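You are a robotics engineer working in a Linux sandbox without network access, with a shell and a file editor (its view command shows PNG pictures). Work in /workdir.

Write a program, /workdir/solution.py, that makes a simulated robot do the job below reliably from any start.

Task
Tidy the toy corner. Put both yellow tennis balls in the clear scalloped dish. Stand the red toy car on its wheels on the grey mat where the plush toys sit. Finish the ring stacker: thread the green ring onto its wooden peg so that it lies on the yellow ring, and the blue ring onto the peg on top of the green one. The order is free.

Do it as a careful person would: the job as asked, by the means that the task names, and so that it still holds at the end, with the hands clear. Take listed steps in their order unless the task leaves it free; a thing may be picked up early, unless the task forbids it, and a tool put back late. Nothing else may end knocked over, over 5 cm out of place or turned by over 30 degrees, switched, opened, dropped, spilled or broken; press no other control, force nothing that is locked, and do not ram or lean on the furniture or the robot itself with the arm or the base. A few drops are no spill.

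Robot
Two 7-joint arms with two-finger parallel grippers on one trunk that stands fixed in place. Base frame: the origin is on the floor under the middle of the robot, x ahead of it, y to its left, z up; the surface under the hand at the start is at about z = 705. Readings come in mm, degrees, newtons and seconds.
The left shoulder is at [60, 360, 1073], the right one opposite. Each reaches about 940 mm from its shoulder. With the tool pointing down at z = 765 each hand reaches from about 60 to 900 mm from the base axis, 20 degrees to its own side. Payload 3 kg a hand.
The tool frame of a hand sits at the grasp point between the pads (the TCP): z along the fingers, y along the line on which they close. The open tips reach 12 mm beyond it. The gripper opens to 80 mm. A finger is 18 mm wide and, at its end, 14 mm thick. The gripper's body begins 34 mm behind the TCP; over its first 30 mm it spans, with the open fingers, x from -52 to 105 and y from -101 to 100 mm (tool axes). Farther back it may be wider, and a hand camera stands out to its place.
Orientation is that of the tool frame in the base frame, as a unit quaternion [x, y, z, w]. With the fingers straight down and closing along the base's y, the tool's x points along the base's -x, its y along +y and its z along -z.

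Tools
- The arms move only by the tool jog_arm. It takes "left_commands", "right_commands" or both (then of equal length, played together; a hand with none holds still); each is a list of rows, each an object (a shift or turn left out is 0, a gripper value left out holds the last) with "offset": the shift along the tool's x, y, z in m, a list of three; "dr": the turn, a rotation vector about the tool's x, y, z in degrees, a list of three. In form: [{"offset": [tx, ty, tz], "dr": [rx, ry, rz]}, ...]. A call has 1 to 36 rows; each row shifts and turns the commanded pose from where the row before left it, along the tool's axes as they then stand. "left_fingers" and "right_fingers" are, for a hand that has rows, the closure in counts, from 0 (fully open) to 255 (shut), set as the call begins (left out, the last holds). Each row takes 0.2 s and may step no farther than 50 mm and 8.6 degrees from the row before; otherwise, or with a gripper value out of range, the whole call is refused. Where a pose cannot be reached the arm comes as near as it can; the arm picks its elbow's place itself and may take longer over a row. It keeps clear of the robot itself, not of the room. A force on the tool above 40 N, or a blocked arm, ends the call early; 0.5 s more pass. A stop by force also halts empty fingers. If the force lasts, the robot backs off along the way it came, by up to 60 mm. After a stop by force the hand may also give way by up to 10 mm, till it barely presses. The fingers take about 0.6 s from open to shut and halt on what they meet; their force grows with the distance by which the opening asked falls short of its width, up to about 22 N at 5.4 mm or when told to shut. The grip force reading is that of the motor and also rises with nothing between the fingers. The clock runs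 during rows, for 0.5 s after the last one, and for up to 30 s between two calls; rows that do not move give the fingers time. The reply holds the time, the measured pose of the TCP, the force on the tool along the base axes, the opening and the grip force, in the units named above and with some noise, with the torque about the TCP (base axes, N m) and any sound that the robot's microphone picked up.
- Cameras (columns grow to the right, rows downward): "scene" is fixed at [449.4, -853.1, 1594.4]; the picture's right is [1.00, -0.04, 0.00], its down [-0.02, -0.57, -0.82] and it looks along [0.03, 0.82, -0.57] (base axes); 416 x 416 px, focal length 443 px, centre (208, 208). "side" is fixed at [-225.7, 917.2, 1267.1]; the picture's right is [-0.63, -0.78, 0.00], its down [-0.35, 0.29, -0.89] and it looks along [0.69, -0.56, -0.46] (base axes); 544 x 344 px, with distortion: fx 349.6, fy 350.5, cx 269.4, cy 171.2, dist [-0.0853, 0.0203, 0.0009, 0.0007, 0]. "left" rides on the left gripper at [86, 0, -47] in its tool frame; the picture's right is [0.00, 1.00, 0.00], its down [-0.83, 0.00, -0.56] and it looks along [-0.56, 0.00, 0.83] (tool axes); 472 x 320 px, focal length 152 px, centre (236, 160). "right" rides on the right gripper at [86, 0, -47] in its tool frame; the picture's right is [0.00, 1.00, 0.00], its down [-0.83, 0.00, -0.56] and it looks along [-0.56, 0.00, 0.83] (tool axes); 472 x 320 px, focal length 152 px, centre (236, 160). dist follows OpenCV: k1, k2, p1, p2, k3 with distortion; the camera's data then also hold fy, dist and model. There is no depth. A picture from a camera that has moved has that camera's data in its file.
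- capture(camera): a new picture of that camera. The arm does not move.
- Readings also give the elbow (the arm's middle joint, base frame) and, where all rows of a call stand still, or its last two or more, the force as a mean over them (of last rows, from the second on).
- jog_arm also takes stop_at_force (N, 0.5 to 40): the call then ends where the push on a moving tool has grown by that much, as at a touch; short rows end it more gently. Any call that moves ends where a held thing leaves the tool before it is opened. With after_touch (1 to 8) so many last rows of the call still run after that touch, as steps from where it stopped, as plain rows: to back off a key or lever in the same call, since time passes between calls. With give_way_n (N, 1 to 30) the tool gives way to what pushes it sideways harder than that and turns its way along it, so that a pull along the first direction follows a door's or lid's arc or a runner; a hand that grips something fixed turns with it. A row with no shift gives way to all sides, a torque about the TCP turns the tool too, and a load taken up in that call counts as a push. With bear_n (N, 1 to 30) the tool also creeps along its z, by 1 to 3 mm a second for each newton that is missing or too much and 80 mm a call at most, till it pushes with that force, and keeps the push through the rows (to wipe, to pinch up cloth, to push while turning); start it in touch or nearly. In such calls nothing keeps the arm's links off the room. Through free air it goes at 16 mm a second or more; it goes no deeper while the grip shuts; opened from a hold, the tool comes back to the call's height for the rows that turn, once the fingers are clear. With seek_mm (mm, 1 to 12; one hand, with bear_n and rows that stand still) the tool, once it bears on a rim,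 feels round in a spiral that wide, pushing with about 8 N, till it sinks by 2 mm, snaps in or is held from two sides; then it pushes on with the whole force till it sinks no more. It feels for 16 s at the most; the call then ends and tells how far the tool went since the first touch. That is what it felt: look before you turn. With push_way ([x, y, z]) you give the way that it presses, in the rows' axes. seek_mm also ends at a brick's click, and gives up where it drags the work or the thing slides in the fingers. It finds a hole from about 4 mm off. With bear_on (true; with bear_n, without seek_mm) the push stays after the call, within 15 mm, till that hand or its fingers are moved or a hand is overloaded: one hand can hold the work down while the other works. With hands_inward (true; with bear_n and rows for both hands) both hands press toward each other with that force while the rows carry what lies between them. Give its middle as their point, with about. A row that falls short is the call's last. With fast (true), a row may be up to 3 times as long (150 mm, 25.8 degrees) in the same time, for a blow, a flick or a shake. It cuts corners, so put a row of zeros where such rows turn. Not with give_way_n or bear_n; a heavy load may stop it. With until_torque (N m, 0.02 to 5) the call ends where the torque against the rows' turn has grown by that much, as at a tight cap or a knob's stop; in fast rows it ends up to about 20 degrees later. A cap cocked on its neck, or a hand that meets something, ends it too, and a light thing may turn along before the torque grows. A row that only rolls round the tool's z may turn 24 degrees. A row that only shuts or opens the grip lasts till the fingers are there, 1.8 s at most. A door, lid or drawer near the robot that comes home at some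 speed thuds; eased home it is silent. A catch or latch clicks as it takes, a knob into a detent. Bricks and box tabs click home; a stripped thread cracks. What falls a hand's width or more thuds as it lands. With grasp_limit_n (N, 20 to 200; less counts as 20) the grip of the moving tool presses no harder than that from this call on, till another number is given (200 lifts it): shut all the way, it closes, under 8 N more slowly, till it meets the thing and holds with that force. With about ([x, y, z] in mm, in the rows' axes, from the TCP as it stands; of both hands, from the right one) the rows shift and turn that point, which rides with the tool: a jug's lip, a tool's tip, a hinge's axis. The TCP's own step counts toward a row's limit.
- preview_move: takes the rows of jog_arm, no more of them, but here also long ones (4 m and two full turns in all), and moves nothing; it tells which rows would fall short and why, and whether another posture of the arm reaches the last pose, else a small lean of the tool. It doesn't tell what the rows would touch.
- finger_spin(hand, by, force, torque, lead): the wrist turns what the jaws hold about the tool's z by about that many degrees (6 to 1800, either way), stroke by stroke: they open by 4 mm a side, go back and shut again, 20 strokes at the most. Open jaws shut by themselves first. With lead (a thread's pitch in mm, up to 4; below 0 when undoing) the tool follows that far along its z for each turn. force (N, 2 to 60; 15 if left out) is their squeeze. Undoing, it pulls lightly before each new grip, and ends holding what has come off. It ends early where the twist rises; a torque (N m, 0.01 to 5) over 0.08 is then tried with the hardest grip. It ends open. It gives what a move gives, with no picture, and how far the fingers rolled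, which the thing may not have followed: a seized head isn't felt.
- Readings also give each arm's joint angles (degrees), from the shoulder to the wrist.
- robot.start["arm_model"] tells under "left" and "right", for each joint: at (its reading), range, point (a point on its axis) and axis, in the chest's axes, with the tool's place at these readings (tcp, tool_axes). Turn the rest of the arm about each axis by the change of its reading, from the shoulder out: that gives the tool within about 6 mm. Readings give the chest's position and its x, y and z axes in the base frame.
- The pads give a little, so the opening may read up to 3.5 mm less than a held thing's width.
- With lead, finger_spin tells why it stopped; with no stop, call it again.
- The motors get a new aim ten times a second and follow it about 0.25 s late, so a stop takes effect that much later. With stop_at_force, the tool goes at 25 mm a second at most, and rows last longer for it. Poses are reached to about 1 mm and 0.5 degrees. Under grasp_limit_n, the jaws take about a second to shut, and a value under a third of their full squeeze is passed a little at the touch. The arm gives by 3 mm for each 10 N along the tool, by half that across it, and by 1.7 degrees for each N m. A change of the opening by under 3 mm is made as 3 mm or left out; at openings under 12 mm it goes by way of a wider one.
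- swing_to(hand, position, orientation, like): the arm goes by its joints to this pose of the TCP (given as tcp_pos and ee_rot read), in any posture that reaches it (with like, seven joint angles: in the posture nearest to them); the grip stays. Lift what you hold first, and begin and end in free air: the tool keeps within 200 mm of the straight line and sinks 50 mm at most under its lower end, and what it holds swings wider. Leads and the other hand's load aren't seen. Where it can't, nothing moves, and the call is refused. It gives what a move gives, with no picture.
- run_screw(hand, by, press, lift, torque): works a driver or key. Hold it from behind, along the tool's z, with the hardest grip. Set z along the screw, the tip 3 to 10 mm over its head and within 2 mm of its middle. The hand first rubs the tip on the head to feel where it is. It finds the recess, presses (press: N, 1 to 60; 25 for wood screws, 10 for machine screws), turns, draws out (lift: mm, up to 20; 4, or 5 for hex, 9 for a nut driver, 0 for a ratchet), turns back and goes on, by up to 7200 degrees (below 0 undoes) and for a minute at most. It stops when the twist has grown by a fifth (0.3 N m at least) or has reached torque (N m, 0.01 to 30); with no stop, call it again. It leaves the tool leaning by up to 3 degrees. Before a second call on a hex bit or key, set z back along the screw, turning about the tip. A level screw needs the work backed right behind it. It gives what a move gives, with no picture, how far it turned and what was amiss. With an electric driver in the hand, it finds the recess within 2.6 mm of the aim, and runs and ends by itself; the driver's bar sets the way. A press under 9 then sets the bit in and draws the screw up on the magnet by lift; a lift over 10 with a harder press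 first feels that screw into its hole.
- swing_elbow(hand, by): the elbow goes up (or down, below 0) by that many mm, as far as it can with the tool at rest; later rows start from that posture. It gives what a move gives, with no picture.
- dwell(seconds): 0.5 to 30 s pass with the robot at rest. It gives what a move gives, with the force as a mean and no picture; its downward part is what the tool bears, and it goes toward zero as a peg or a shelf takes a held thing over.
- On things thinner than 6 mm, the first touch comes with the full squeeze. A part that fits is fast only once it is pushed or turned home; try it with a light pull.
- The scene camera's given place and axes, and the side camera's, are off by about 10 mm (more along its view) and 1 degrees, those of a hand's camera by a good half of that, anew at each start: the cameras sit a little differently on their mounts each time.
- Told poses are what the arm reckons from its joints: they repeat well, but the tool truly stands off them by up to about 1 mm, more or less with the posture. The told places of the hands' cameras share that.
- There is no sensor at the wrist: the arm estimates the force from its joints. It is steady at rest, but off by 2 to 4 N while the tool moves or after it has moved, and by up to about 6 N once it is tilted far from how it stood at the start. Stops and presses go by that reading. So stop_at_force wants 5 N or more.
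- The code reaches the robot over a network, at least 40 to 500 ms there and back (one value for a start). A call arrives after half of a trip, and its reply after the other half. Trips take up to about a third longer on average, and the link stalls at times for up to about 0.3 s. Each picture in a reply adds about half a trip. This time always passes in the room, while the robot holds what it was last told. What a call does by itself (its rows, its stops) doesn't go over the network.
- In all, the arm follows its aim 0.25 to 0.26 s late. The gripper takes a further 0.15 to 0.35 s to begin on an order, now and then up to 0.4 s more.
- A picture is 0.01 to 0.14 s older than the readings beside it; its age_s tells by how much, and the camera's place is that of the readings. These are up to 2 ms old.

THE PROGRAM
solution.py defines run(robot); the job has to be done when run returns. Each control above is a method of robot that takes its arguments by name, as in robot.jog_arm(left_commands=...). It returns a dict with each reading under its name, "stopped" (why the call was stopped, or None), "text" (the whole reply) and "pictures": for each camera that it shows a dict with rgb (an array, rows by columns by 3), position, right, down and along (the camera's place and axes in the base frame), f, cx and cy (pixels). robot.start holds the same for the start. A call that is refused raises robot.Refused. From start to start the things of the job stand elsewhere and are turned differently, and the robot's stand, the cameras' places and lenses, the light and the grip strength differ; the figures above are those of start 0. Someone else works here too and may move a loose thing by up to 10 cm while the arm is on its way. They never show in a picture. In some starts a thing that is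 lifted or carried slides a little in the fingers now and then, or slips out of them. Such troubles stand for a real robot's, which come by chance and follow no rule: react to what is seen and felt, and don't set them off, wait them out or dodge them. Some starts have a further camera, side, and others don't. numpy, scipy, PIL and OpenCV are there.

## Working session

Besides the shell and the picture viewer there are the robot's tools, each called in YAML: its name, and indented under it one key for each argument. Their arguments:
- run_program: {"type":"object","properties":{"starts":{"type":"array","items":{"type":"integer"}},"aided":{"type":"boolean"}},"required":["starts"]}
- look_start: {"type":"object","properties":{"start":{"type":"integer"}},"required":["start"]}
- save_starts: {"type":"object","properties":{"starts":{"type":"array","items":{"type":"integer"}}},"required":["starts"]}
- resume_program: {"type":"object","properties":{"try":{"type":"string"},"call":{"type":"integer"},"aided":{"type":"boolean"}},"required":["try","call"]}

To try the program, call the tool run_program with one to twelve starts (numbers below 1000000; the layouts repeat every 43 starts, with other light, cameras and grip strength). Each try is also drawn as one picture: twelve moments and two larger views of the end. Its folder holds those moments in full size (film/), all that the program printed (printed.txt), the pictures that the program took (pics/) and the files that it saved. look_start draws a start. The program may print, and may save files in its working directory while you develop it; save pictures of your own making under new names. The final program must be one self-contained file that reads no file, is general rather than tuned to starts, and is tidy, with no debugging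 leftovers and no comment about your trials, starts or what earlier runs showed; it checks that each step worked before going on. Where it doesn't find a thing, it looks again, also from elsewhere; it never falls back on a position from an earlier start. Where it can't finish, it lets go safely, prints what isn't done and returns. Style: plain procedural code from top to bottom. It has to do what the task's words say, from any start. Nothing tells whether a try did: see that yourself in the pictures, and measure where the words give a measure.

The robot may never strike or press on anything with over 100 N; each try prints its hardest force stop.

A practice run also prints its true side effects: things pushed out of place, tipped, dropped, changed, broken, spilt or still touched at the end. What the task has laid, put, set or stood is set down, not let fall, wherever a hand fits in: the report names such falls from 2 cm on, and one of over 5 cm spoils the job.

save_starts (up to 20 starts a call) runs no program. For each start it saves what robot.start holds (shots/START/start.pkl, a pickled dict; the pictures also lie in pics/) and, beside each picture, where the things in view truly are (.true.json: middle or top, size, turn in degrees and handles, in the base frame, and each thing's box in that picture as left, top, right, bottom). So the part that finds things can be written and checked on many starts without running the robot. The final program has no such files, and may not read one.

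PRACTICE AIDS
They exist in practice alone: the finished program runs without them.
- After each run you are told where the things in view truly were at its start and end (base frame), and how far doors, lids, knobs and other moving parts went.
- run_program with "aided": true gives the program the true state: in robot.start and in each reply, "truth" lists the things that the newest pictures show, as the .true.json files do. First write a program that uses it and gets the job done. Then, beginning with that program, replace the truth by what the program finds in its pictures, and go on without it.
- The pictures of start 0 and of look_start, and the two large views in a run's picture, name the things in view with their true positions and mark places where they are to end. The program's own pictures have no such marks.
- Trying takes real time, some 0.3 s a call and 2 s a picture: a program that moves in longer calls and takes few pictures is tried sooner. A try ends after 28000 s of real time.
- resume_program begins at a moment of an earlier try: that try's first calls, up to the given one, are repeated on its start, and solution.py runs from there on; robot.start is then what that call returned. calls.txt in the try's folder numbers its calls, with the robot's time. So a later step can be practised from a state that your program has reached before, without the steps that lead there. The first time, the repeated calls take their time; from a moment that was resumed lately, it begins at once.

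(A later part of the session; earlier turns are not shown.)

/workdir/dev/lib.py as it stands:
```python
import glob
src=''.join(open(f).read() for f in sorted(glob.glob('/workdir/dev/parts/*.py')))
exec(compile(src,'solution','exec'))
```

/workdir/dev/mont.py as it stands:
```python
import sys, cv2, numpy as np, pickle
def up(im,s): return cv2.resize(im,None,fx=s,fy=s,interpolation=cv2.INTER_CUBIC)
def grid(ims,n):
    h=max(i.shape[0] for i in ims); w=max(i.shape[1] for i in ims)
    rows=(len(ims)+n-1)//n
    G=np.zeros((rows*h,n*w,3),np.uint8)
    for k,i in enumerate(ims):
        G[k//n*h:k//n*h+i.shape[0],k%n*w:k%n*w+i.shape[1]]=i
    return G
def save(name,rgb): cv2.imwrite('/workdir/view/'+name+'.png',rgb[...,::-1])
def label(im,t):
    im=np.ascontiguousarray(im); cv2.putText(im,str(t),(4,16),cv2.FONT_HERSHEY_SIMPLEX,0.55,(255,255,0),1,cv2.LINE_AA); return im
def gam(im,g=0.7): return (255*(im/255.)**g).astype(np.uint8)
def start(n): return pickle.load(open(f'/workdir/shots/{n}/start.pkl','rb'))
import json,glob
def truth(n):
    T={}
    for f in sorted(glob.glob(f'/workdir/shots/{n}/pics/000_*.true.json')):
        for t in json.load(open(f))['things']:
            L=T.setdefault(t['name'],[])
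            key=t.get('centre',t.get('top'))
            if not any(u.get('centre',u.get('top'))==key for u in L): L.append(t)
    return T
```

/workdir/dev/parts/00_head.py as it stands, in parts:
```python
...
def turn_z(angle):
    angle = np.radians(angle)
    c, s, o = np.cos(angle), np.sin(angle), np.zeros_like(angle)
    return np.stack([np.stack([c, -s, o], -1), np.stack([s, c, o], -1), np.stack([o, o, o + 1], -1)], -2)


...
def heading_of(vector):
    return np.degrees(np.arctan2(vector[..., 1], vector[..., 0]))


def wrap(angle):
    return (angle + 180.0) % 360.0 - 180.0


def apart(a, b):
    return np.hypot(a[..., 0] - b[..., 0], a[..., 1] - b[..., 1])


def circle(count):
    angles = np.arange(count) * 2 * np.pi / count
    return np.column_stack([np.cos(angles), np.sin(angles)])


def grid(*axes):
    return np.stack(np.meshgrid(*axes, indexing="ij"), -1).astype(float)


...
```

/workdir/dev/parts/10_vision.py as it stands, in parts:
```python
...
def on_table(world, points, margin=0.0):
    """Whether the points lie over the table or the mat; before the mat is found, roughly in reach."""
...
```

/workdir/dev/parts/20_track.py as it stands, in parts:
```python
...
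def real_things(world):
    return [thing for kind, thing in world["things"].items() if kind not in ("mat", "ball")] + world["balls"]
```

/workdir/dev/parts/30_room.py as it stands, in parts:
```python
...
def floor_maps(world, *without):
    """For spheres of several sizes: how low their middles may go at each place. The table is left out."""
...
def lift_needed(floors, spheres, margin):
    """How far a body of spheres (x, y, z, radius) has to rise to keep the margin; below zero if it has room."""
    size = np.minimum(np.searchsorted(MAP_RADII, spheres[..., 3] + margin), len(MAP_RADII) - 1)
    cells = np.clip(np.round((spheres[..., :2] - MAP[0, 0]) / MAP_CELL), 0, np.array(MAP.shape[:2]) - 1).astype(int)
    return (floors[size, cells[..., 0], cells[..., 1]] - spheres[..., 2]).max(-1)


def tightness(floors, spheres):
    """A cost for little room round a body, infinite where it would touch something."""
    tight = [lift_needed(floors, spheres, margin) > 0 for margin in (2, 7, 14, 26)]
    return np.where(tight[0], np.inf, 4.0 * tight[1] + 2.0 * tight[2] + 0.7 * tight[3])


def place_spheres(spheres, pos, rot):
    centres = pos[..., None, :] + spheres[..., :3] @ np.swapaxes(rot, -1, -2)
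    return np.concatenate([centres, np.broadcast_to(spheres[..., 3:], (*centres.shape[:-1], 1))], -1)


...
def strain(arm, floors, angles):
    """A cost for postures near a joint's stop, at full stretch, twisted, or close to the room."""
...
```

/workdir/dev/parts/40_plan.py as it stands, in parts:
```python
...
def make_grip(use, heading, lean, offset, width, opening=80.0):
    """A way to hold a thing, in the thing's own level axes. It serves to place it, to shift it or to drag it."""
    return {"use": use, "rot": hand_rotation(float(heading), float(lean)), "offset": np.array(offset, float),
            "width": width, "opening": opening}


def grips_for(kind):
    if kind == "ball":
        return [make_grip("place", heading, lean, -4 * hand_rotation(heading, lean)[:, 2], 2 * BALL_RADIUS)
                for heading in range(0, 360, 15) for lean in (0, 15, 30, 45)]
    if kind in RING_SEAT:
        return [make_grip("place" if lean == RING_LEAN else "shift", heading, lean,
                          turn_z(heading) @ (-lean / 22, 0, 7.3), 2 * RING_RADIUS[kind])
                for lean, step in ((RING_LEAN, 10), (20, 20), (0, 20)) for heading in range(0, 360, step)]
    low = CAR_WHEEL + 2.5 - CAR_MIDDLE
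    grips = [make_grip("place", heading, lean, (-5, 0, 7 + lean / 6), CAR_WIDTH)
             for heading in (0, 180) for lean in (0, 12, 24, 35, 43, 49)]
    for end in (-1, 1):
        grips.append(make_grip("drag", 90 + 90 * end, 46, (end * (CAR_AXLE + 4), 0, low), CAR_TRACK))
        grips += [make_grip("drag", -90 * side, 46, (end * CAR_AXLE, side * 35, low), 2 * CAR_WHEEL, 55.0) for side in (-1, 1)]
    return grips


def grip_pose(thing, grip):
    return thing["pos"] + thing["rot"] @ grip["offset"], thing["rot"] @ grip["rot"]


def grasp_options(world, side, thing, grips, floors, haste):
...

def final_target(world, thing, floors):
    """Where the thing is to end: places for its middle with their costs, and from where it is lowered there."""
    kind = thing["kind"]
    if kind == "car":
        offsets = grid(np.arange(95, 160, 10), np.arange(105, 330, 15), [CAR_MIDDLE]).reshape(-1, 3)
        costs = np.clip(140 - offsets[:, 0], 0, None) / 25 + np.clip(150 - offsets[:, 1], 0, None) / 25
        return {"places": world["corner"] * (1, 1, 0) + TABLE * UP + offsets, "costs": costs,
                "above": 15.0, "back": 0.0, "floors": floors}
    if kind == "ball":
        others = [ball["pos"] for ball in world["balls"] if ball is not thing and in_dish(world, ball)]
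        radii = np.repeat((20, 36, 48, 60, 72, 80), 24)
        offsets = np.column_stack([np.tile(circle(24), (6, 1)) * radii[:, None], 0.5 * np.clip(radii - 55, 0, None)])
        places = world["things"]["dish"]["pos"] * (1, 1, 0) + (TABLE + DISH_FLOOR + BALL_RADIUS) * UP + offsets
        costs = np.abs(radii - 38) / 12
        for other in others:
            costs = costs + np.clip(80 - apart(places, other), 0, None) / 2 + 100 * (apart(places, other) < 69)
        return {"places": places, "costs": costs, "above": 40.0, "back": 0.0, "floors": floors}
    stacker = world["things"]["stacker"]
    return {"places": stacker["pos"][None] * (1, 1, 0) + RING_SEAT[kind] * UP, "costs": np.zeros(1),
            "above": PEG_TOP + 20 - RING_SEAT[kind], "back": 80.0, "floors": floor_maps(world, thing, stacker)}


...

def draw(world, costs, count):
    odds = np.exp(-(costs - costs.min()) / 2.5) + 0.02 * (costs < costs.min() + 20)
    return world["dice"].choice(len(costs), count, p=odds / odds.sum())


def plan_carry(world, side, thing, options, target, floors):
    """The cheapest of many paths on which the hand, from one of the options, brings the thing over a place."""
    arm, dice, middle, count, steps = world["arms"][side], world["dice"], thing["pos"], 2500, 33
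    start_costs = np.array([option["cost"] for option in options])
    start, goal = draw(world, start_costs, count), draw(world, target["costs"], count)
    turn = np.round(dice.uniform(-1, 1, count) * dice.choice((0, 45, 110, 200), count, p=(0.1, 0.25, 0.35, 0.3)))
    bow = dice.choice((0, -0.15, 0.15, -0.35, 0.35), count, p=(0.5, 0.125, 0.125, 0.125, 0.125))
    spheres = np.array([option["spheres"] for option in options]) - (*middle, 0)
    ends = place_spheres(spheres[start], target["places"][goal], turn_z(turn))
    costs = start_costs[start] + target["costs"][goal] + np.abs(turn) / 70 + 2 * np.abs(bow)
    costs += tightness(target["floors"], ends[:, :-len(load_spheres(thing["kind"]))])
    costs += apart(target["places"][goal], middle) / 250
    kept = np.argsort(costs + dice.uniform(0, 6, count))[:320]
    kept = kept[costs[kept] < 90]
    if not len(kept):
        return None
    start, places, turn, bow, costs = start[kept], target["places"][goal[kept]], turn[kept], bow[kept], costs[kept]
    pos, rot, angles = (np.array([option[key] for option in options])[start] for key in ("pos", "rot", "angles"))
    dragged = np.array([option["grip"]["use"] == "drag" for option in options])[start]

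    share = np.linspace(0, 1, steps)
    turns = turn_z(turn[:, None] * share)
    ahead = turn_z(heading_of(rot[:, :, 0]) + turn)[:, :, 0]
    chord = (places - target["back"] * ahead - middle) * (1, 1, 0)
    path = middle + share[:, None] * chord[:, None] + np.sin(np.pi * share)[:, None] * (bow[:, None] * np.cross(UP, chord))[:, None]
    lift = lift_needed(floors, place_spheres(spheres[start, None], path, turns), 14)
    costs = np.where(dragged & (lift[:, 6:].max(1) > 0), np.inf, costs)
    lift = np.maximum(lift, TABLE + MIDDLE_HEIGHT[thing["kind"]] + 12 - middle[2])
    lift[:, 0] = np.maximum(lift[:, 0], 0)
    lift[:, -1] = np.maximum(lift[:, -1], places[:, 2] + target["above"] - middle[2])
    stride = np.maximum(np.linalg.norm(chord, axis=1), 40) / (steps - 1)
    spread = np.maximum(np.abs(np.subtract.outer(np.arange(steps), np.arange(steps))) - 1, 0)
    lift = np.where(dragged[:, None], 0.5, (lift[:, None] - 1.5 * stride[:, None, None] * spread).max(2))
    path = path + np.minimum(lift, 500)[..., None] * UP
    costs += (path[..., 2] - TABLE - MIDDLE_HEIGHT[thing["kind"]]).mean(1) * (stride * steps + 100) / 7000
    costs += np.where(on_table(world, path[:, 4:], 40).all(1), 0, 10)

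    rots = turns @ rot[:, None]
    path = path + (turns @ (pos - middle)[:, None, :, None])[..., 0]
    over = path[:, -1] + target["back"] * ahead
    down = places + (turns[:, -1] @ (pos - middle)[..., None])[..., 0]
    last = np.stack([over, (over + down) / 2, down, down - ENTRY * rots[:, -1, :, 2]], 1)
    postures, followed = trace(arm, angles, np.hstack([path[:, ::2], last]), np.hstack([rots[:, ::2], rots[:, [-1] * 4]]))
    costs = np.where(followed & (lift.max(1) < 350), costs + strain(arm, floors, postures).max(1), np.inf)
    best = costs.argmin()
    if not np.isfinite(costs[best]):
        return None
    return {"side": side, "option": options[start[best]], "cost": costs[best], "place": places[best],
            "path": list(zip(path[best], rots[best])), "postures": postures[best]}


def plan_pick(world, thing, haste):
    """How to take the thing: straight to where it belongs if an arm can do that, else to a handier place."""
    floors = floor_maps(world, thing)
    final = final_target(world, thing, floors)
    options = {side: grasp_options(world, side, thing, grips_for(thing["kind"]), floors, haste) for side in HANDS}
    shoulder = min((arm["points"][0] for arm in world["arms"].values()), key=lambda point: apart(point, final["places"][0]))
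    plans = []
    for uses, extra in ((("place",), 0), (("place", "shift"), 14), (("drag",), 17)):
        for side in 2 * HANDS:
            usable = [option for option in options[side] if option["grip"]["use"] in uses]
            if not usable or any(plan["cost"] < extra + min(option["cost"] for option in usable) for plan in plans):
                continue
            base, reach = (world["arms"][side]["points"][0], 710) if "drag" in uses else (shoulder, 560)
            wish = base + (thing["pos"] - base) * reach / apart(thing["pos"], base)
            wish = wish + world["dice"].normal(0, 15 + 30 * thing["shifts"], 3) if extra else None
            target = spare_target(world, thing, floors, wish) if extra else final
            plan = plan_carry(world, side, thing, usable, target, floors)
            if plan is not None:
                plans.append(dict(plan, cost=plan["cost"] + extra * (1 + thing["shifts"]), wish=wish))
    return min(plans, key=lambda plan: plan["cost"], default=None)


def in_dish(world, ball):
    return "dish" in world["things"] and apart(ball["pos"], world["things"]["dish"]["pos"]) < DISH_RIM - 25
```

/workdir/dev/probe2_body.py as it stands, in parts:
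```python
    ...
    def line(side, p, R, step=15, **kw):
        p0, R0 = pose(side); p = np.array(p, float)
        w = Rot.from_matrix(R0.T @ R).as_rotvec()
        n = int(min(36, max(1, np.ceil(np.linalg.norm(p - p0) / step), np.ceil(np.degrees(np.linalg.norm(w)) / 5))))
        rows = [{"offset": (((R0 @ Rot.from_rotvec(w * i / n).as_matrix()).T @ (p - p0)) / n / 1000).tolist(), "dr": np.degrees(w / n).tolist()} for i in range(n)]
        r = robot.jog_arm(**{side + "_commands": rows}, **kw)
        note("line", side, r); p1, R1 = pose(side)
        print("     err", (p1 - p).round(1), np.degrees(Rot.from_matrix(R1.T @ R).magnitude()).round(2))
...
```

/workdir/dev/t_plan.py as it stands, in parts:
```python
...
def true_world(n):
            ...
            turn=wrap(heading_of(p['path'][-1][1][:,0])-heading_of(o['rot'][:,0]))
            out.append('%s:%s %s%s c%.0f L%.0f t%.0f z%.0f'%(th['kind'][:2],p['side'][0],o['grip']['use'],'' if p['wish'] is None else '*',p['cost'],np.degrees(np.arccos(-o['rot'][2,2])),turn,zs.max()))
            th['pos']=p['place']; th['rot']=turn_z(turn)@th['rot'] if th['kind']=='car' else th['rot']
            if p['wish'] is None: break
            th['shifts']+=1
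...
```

View /workdir/view/t.png

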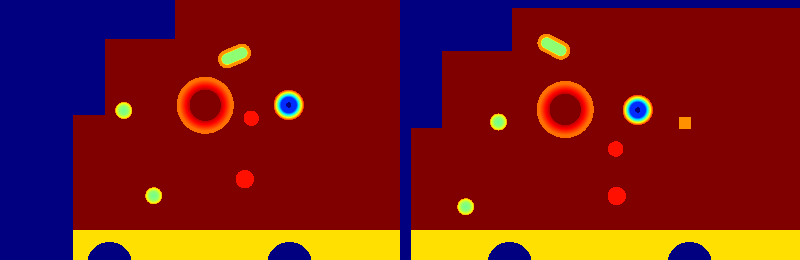

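```bash
cd /workdir/dev; python3 - <<'EOF'
p='parts/40_plan.py'
s=open(p).read()
a=s.index('def final_target'); b=s.index('def draw')
s=s[:a]+'''def make_target(use, floors, places, costs, above=12.0, back=0.0):
    """Places for a thing's middle. The carry ends so far above and behind the place; floors are for the hand there."""
    return {"use": use, "floors": floors, "places": places, "costs": costs, "above": above, "back": back}


def final_target(world, thing, floors):
    """Where the thing is to end."""
    kind = thing["kind"]
    if kind == "car":
        offsets = grid(np.arange(95, 160, 10), np.arange(105, 330, 15), [TABLE + CAR_MIDDLE]).reshape(-1, 3)
        costs = np.clip(140 - offsets[:, 0], 0, None) / 25 + np.clip(150 - offsets[:, 1], 0, None) / 25
        return make_target("place", floors, world["corner"] * (1, 1, 0) + offsets, costs, 15.0)
    if kind == "ball":
        radii = np.repeat((20, 36, 48, 60, 72, 80), 24)
        offsets = np.column_stack([np.tile(circle(24), (6, 1)) * radii[:, None], 0.5 * np.clip(radii - 55, 0, None)])
        places = world["things"]["dish"]["pos"] * (1, 1, 0) + (TABLE + DISH_FLOOR + BALL_RADIUS) * UP + offsets
        costs = np.abs(radii - 38) / 12
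        for other in real_things(world):
            if other is not thing and other["kind"] != "dish":
                gaps = apart(places, other["pos"]) - BALL_RADIUS - BULK[other["kind"]][-1][0]
                costs = costs + np.clip(13 - gaps, 0, None) / 2 + 100 * (gaps < 2)
        return make_target("place", floors, places, costs, 40.0)
    stacker = world["things"]["stacker"]
    seat = stacker["pos"] * (1, 1, 0) + RING_SEAT[kind] * UP
    return make_target("place", floor_maps(world, thing, stacker), seat[None], np.zeros(1), PEG_TOP + 20 - seat[2], 80.0)


def spare_target(world, thing, floors, use, wish):
    """Free places on the table where the thing can be put down and taken anew, the nearer to the wish the better."""
    places = grid(np.arange(330, 900, 15), np.arange(-700, 800, 15), [TABLE + MIDDLE_HEIGHT[thing["kind"]]]).reshape(-1, 3)
    places = places[on_table(world, places, 110)]
    if "dish" in world["things"]:
        places = places[apart(places, world["things"]["dish"]["pos"]) > DISH_RIM]
    tight = [lift_needed(floors, np.column_stack([places, np.full(len(places), radius)])[:, None], 0) > 0
             for radius in (55, 80, 120)]
    costs = 100 * tight[0] + 3 * tight[1] + 1.5 * tight[2]
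    if use == "drag":
        return make_target(use, floors, places, costs + np.clip(apart(places, wish) - 90, 0, None) / 15)
    return make_target(use, floors, places, costs + apart(places, wish) / 30)


def stretch_to_lift(arm, places, axes):
    """How far from the shoulder the wrist has to go to take a car that stands so by its body."""
    toward = places - arm["points"][0]
    outward = axes * np.sign(np.sum(axes * toward, 1, keepdims=True))
    return np.linalg.norm(toward - 150 * outward + 160 * UP, axis=1)


'''+s[b:]
s=s.replace('''    costs += apart(target["places"][goal], middle) / 250
''','''    costs += apart(target["places"][goal], middle) / 250
    dragged = target["use"] == "drag"
    if dragged:
        costs += np.clip(stretch_to_lift(arm, target["places"][goal], turn_z(turn) @ thing["rot"][:, 0]) - 660, 0, None) / 9
''')
s=s.replace('''    dragged = np.array([option["grip"]["use"] == "drag" for option in options])[start]
''','')
a=s.index('    lift = lift_needed(floors, place_spheres(spheres[start, None]'); b=s.index('    costs += np.where(on_table')
s=s[:a]+'''    bodies = place_spheres(spheres[start, None], path, turns)
    if dragged:
        costs += tightness(floors, bodies[:, 2:]).max(1)
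    else:
        lowest = TABLE + MIDDLE_HEIGHT[thing["kind"]] + 12
        lift = np.maximum(lift_needed(floors, bodies, 14), lowest - middle[2])
        lift[:, 0] = np.maximum(lift[:, 0], 0)
        lift[:, -1] = np.maximum(lift[:, -1], places[:, 2] + target["above"] - middle[2])
        stride = np.maximum(np.linalg.norm(chord, axis=1), 40) / (steps - 1)
        spread = np.maximum(np.abs(np.subtract.outer(np.arange(steps), np.arange(steps))) - 1, 0)
        lift = (lift[:, None] - 1.5 * stride[:, None, None] * spread).max(2)
        path = path + np.minimum(lift, 400)[..., None] * UP
        costs += np.where(lift.max(1) < 350, (path[..., 2] - lowest).mean(1) * (stride * steps + 100) / 7000, np.inf)
'''+s[b:]
s=s.replace('np.where(followed & (lift.max(1) < 350), costs','np.where(followed, costs')
a=s.index('    plans = []'); b=s.index('def in_dish')
s=s[:a]+'''    plans = []
    for use, serving, extra in (("place", ("place",), 0), ("shift", ("place", "shift"), 14), ("drag", ("drag",), 17)):
        extra *= 1 + thing["shifts"]
        for side in 3 * HANDS:
            usable = [option for option in options[side] if option["grip"]["use"] in serving]
            if not usable or any(plan["cost"] < extra + min(option["cost"] for option in usable) + 3 for plan in plans):
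                continue
            wish = thing["pos"] + world["dice"].normal(0, 10 + 25 * thing["shifts"], 3)
            if use == "shift":
                wish = shoulder + (wish - shoulder) * 560 / apart(wish, shoulder)
            target = final if use == "place" else spare_target(world, thing, floors, use, wish)
            plan = plan_carry(world, side, thing, usable, target, floors)
            if plan is not None:
                plans.append(dict(plan, cost=plan["cost"] + extra, use=use))
    return min(plans, key=lambda plan: plan["cost"], default=None)


'''+s[b:]
open(p,'w').write(s)
s=open('t_plan.py').read()
s=s.replace("o['grip']['use'],'' if p['wish'] is None else '*'","p['use'],'' if p['use']=='place' else '%.0f'%apart(p['place'],th['pos'])").replace("if p['wish'] is None: break","if p['use']=='place': break")
open('t_plan.py','w').write(s)
EOF
python3 t_plan.py 0 1 2 3 4 5 6 7 8 9 > /tmp/a.txt 2>&1 & python3 t_plan.py 10 11 12 13 14 15 16 17 18 19 > /tmp/b.txt 2>&1; wait; cat /tmp/a.txt /tmp/b.txt | sed 's/| gr.*//'
```

```text
0 6s ca:l place c4 L35 t34 z15 
1 7s ca:r place c4 L43 t6 z15 
2 6s ca:l drag92 c20 L46 t-34 z0 | ca:l place c2 L35 t0 z15 
3 6s ca:l place c8 L49 t7 z15 
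4 7s ca:l drag133 c27 L46 t52 z0 | ca:l place c2 L0 t4 z15 
5 7s ca:l drag92 c43 L46 t-32 z0 | ca:l place c3 L35 t18 z15 
6 6s ca:l drag108 c30 L46 t74 z0 | ca:l place c3 L35 t18 z15 
7 9s ca:r drag87 c28 L46 t-54 z0 | ca:r drag15 c39 L46 t0 z0 | ca:r drag0 c55 L46 t0 z0 | ca:r drag138 c73 L46 t0 z0 
8 6s ca:l drag121 c25 L46 t56 z0 | ca:l place c3 L0 t15 z15 
9 6s ca:r drag140 c36 L46 t54 z0 | ca:l place c3 L43 t18 z15 
10 6s ca:l drag91 c20 L46 t-42 z0 | ca:l place c2 L35 t0 z15 
11 6s ca:l place c4 L24 t4 z15 
12 6s ca:l place c3 L49 t6 z15 
13 9s ca:r shift431 c30 L35 t-26 z12 | ca:l place c5 L0 t0 z50 
14 7s ca:r place c11 L35 t136 z50 
15 6s ca:r place c10 L43 t60 z15 
16 8s ca:r drag39 c35 L46 t43 z0 | ca:r shift437 c36 L24 t0 z50 | ca:l place c3 L0 t23 z29 
17 5s ca:l drag96 c28 L46 t-62 z0 | ca:l place c2 L35 t5 z15 
18 7s ca:r drag72 c25 L46 t88 z0 | ca:r place c6 L35 t21 z15 
19 6s car NONE 
```

```bash
cd /workdir/dev; python3 - <<'EOF'
p='parts/40_plan.py'
s=open(p).read()
s=s.replace('''    for use, serving, extra in (("place", ("place",), 0), ("shift", ("place", "shift"), 14), ("drag", ("drag",), 17)):
        extra *= 1 + thing["shifts"]
''','''    for use, serving, extra in (("place", ("place",), 0), ("shift", ("place", "shift"), 12 + 8 * thing["shifts"]),
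                                ("drag", ("drag",), 15 + 30 * thing["shifts"])):
''')
open(p,'w').write(s)
EOF
cat > t_dbg.py <<'EOF'
import lib,sys,re
src=lib.src.replace('''    best = costs.argmin()
''','''    print('   ',side,target["use"],'kept',len(kept),'followed',followed.sum(),'strain ok',np.isfinite(strain(arm, floors, postures).max(1)).sum(),'free',np.isfinite(tightness(floors, bodies[:, 2:]).max(1)).sum(),'finite',np.isfinite(costs).sum(),'turn followed',np.percentile(turn[followed],[0,50,100]) if followed.any() else '', 'turn kept',np.percentile(turn,[0,25,50,75,100]),'len',np.percentile(apart(places,middle),[0,50,100]).round())
    best = costs.argmin()
''')
import t_plan
exec(src,t_plan.__dict__)
for n in map(int,sys.argv[1:]):
    w=t_plan.true_world(n); print(n); t_plan.plan_pick(w,w['things']['car'],0.01)
EOF
python3 t_dbg.py 19 5 16;  python3 t_none.py 5
```

```text
19
    left drag kept 320 followed 105 strain ok 246 free 29 finite 0 turn followed [-83. -40.  -6.] turn kept [-199.    -39.25   81.    108.25  163.  ] len [ 46. 103. 331.]
    left drag kept 320 followed 97 strain ok 215 free 27 finite 0 turn followed [-71. -41.   0.] turn kept [-111.  -41.   86.  109.  163.] len [ 46.  99. 381.]
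    left drag kept 320 followed 88 strain ok 230 free 31 finite 0 turn followed [-87.  -38.5   0. ] turn kept [-199.   -37.    86.5  110.   162. ] len [ 46. 103. 325.]
5
    left drag kept 320 followed 113 strain ok 239 free 116 finite 50 turn followed [-64.  -6.  28.] turn kept [-175.    -41.25    0.     90.25  173.  ] len [ 17. 106. 296.]
    left drag kept 320 followed 123 strain ok 249 free 105 finite 41 turn followed [-66. -12.  32.] turn kept [-175.    -38.25    0.     93.    198.  ] len [ 17.  92. 333.]
    left drag kept 320 followed 131 strain ok 242 free 121 finite 51 turn followed [-67. -11.  27.] turn kept [-178.    -42.25   -1.5    90.25  193.  ] len [ 17.  92. 319.]
16
    right drag kept 320 followed 44 strain ok 94 free 270 finite 1 turn followed [33. 42. 58.] turn kept [-137.    42.    67.5   87.   134. ] len [ 10.  89. 174.]
    right drag kept 320 followed 34 strain ok 83 free 277 finite 0 turn followed [26. 43. 66.] turn kept [-131.     42.75   66.     88.    121.  ] len [ 22.  85. 174.]
    right drag kept 320 followed 43 strain ok 97 free 269 finite 2 turn followed [31. 44. 64.] turn kept [-124.   46.   69.   88.  124.] len [ 10.  85. 157.]
5 car [902.  95. 736.] yaw 23.0 corner [662. 234.] others [('stacker', array([-121., -230.])), ('dish', array([-254.,    3.]))]
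   left dist 945.0 az -17.0
      head 23.0 w 62.0 tcp 922.0 wrist 777.0 tight 2.7 n 2 [[ 29.  85. -17.  42. -40.  31. -94.]] 4.541511650241517
      head -67.0 w 32.0 tcp 903.0 wrist 773.0 tight inf n 2 [[ 7. 80. 12. 50. 49. 36. 82.]] 0.36088331477503705
      options [('drag', 8), ('drag', 8)]
   right dist 1015.0 az 28.0
      head 23.0 w 62.0 tcp 982.0 wrist 796.0 tight 2.7 n 0 [] 
      options []
```

```bash
cd /workdir/dev; cat > t_dbg.py <<'EOF'
import lib,sys,re
src=lib.src.replace('''    best = costs.argmin()
''','''    ok=np.isfinite(costs); fr=np.isfinite(tightness(floors, bodies[:, 2:]).max(1))
    print('   ',side,target["use"],'kept',len(kept),'followed',followed.sum(),'free',fr.sum(),'finite',ok.sum())
    for i in np.argsort(costs)[:min(6,ok.sum())]: print('       ',(places[i]-middle)[:2].round(),turn[i],bow[i],costs[i].round(1),stretch_to_lift(arm,places[i:i+1],turn_z(turn[i:i+1])@thing["rot"][:,0]).round())
    if not ok.any():
        i=np.flatnonzero(followed)[:200]; L=np.array([lift_needed(floors,bodies[i][:,:,k:k+1],2) for k in range(bodies.shape[2])]); print((L>0).any(2).sum(1)); print((L>0).any(0).sum(0))
    best = costs.argmin()
''').replace('2500, 33','20000, 33').replace('[:320]','[:3000]').replace('3 * HANDS','HANDS')
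import t_plan
exec(src,t_plan.__dict__)
for n in map(int,sys.argv[1:]):
    w=t_plan.true_world(n); print(n); t_plan.plan_pick(w,w['things']['car'],0.01)
EOF
python3 t_dbg.py 19 16
```

```text
19
    left drag kept 3000 followed 846 free 268 finite 0
[  0   0   0  28  36  75  20   3   0   0   4  20  65 170 199  19   7   0   0   0   0   0   0   0  22   0   0   0   0   5  30   0   0   0   0   0   0   0  15  14   0   0
   0   1   0]
[  0 190 199 199 199 199 199 197 191 194 196 198 199 199 199 200 197 198 195 188 178 171 157 141 125 102  82  65  42  25  17   5   8]
16
    right drag kept 3000 followed 417 free 2540 finite 25
        [-39.  -5.] 46.0 0.0 17.8 [730.]
        [-39.  -5.] 43.0 -0.35 17.9 [735.]
        [-39. -20.] 47.0 -0.35 18.2 [723.]
        [-39.  -5.] 47.0 0.0 18.5 [728.]
        [-39. -20.] 43.0 0.0 18.5 [730.]
        [-39. -20.] 44.0 0.0 18.6 [728.]
```

```bash
cd /workdir/dev; python3 - <<'EOF'
p='parts/40_plan.py'
s=open(p).read()
a=s.index('    low = CAR_WHEEL + 2.5'); b=s.index('def grip_pose')
s=s[:a]+'''    grips = [make_grip("place", heading, lean, (-5, 0, 7 + lean / 6), CAR_WIDTH)
             for heading in (0, 180) for lean in (0, 12, 24, 35, 43, 49)]
    low = CAR_WHEEL + 3.5 - CAR_MIDDLE
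    for end in (-1, 1):
        for lean in (30, 38, 46):
            grips.append(make_grip("drag", 90 + 90 * end, lean, (end * (CAR_AXLE + 4), 0, low), CAR_TRACK))
            grips += [make_grip("drag", -90 * side, lean, (end * CAR_AXLE, side * 35, low), 2 * CAR_WHEEL, 55.0)
                      for side in (-1, 1)]
    return grips


'''+s[b:]
s=s.replace('2500, 33','4000, 33').replace('[:320]','[:500]').replace('np.arange(330, 900, 15)','np.arange(330, 930, 15)')
open(p,'w').write(s)
EOF
cat > t_cars.py <<'EOF'
from t_plan import *
rng=np.random.default_rng(int(sys.argv[1]))
for n in map(int,sys.argv[2:]):
    w=true_world(n); th=w['things']['car']; p0=th['pos'].copy(); r0=th['rot'].copy(); line=[]; t0=time.time()
    for k in range(4):
        th.update(pos=p0.copy(),rot=turn_z(rng.uniform(0,360)) if k else r0,shifts=0); out='y%.0f:'%heading_of(th['rot'][:,0])
        for tr in range(5):
            p=plan_pick(w,th,0.01)
            if p is None: out+='NONE'; break
            o=p['option']; turn=wrap(heading_of(p['path'][-1][1][:,0])-heading_of(o['rot'][:,0]))
            out+=p['side'][0].upper()+p['use'][0]+'%.0f '%p['cost']
            th['pos']=p['place']; th['rot']=turn_z(turn)@th['rot']
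            if p['use']=='place': break
            th['shifts']+=1
        line.append(out)
    print(n,'%.0fs'%(time.time()-t0),' | '.join(line),flush=True)
EOF
python3 t_cars.py 1 0 1 2 3 4 5 6 7 8 9 > /tmp/a.txt 2>&1 & python3 t_cars.py 2 10 11 12 13 14 15 16 17 18 19 > /tmp/b.txt 2>&1; wait; cat /tmp/a.txt /tmp/b.txt
```

```text
0 3s y-19:Lp4  | y-176:Lp5  | y-18:Lp4  | y52:Ld18 Lp3 
1 3s y64:Rp4  | y-18:Lp3  | y112:Lp4  | y152:Lp3 
2 3s y-128:Ld18 Lp3  | y-62:Lp4  | y147:Lp3  | y-162:Lp3 
3 4s y-152:Lp8  | y10:Lp3  | y-89:Ld18 Lp2  | y-166:Lp5 
4 7s y-94:Ld20 Lp2  | y119:Ld20 Lp3  | y-76:Ld20 Lp1  | y109:Ld20 Lp2 
5 7s y23:Ld29 Lp2  | y163:Ld24 Lp3  | y48:Ld31 Lp2  | y145:Ld28 Lp3 
6 7s y87:Ld22 Lp3  | y73:Ld23 Lp2  | y94:Ld20 Lp3  | y-90:Ld21 Lp2 
7 14s y87:Rd21 Rs27 Lp2  | y101:Rd21 Rs28 Lp3  | y175:Rd19 Rs28 Lp3  | y-7:Rp8 
8 8s y100:Ld20 Lp2  | y-14:Ld20 Lp3  | y-99:Ld22 Lp2  | y-165:Ld23 Lp2 
9 17s y-46:Rd27 Rs26 Lp2  | y100:Rd25 Rs28 Lp2  | y58:Rd22 Rs28 Lp2  | y-11:Rd26 Rs26 Lp2 
10 5s y-131:Ld18 Lp2  | y94:Ld21 Lp2  | y107:Ld19 Lp2  | y-67:Ld18 Lp2 
11 5s y14:Lp4  | y33:Lp4  | y-144:Lp4  | y-98:Lp5 
12 9s y129:Lp3  | y68:Rs22 Lp4  | y20:Lp2  | y99:Lp3 
13 22s y-153:Rs27 Lp5  | y-123:Rd17 Rs25 Lp5  | y-158:Rd24 Lp4  | y54:Rd17 Rs25 Lp5 
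14 13s y67:Rp10  | y156:Rd17 Rs29 Lp2  | y-119:Rp12  | y152:Rd17 Rs29 Lp2 
15 23s y-59:Rs21 Lp3  | y-132:Rd18 Rs28 Lp4  | y-12:Rs24 Lp4  | y-114:Rd24 Rs28 Lp4 
16 24s y-67:Rd30 Rs26 Lp4  | y141:Rd29 Rs27 Lp3  | y67:Rd25 Rs28 Lp4  | y125:Rd30 Rs27 Lp3 
17 6s y-118:Ld21 Lp2  | y-176:Lp8  | y-39:Lp6  | y-81:Ld19 Lp2 
18 6s y85:Rd18 Rp8  | y115:Rp7  | y-27:Rp6  | y170:Rp6 
19 9s y62:Ld32 Lp8  | y-110:Ld29 Lp3  | y39:Ld35 Lp1  | y38:Ld33 Lp2 
```

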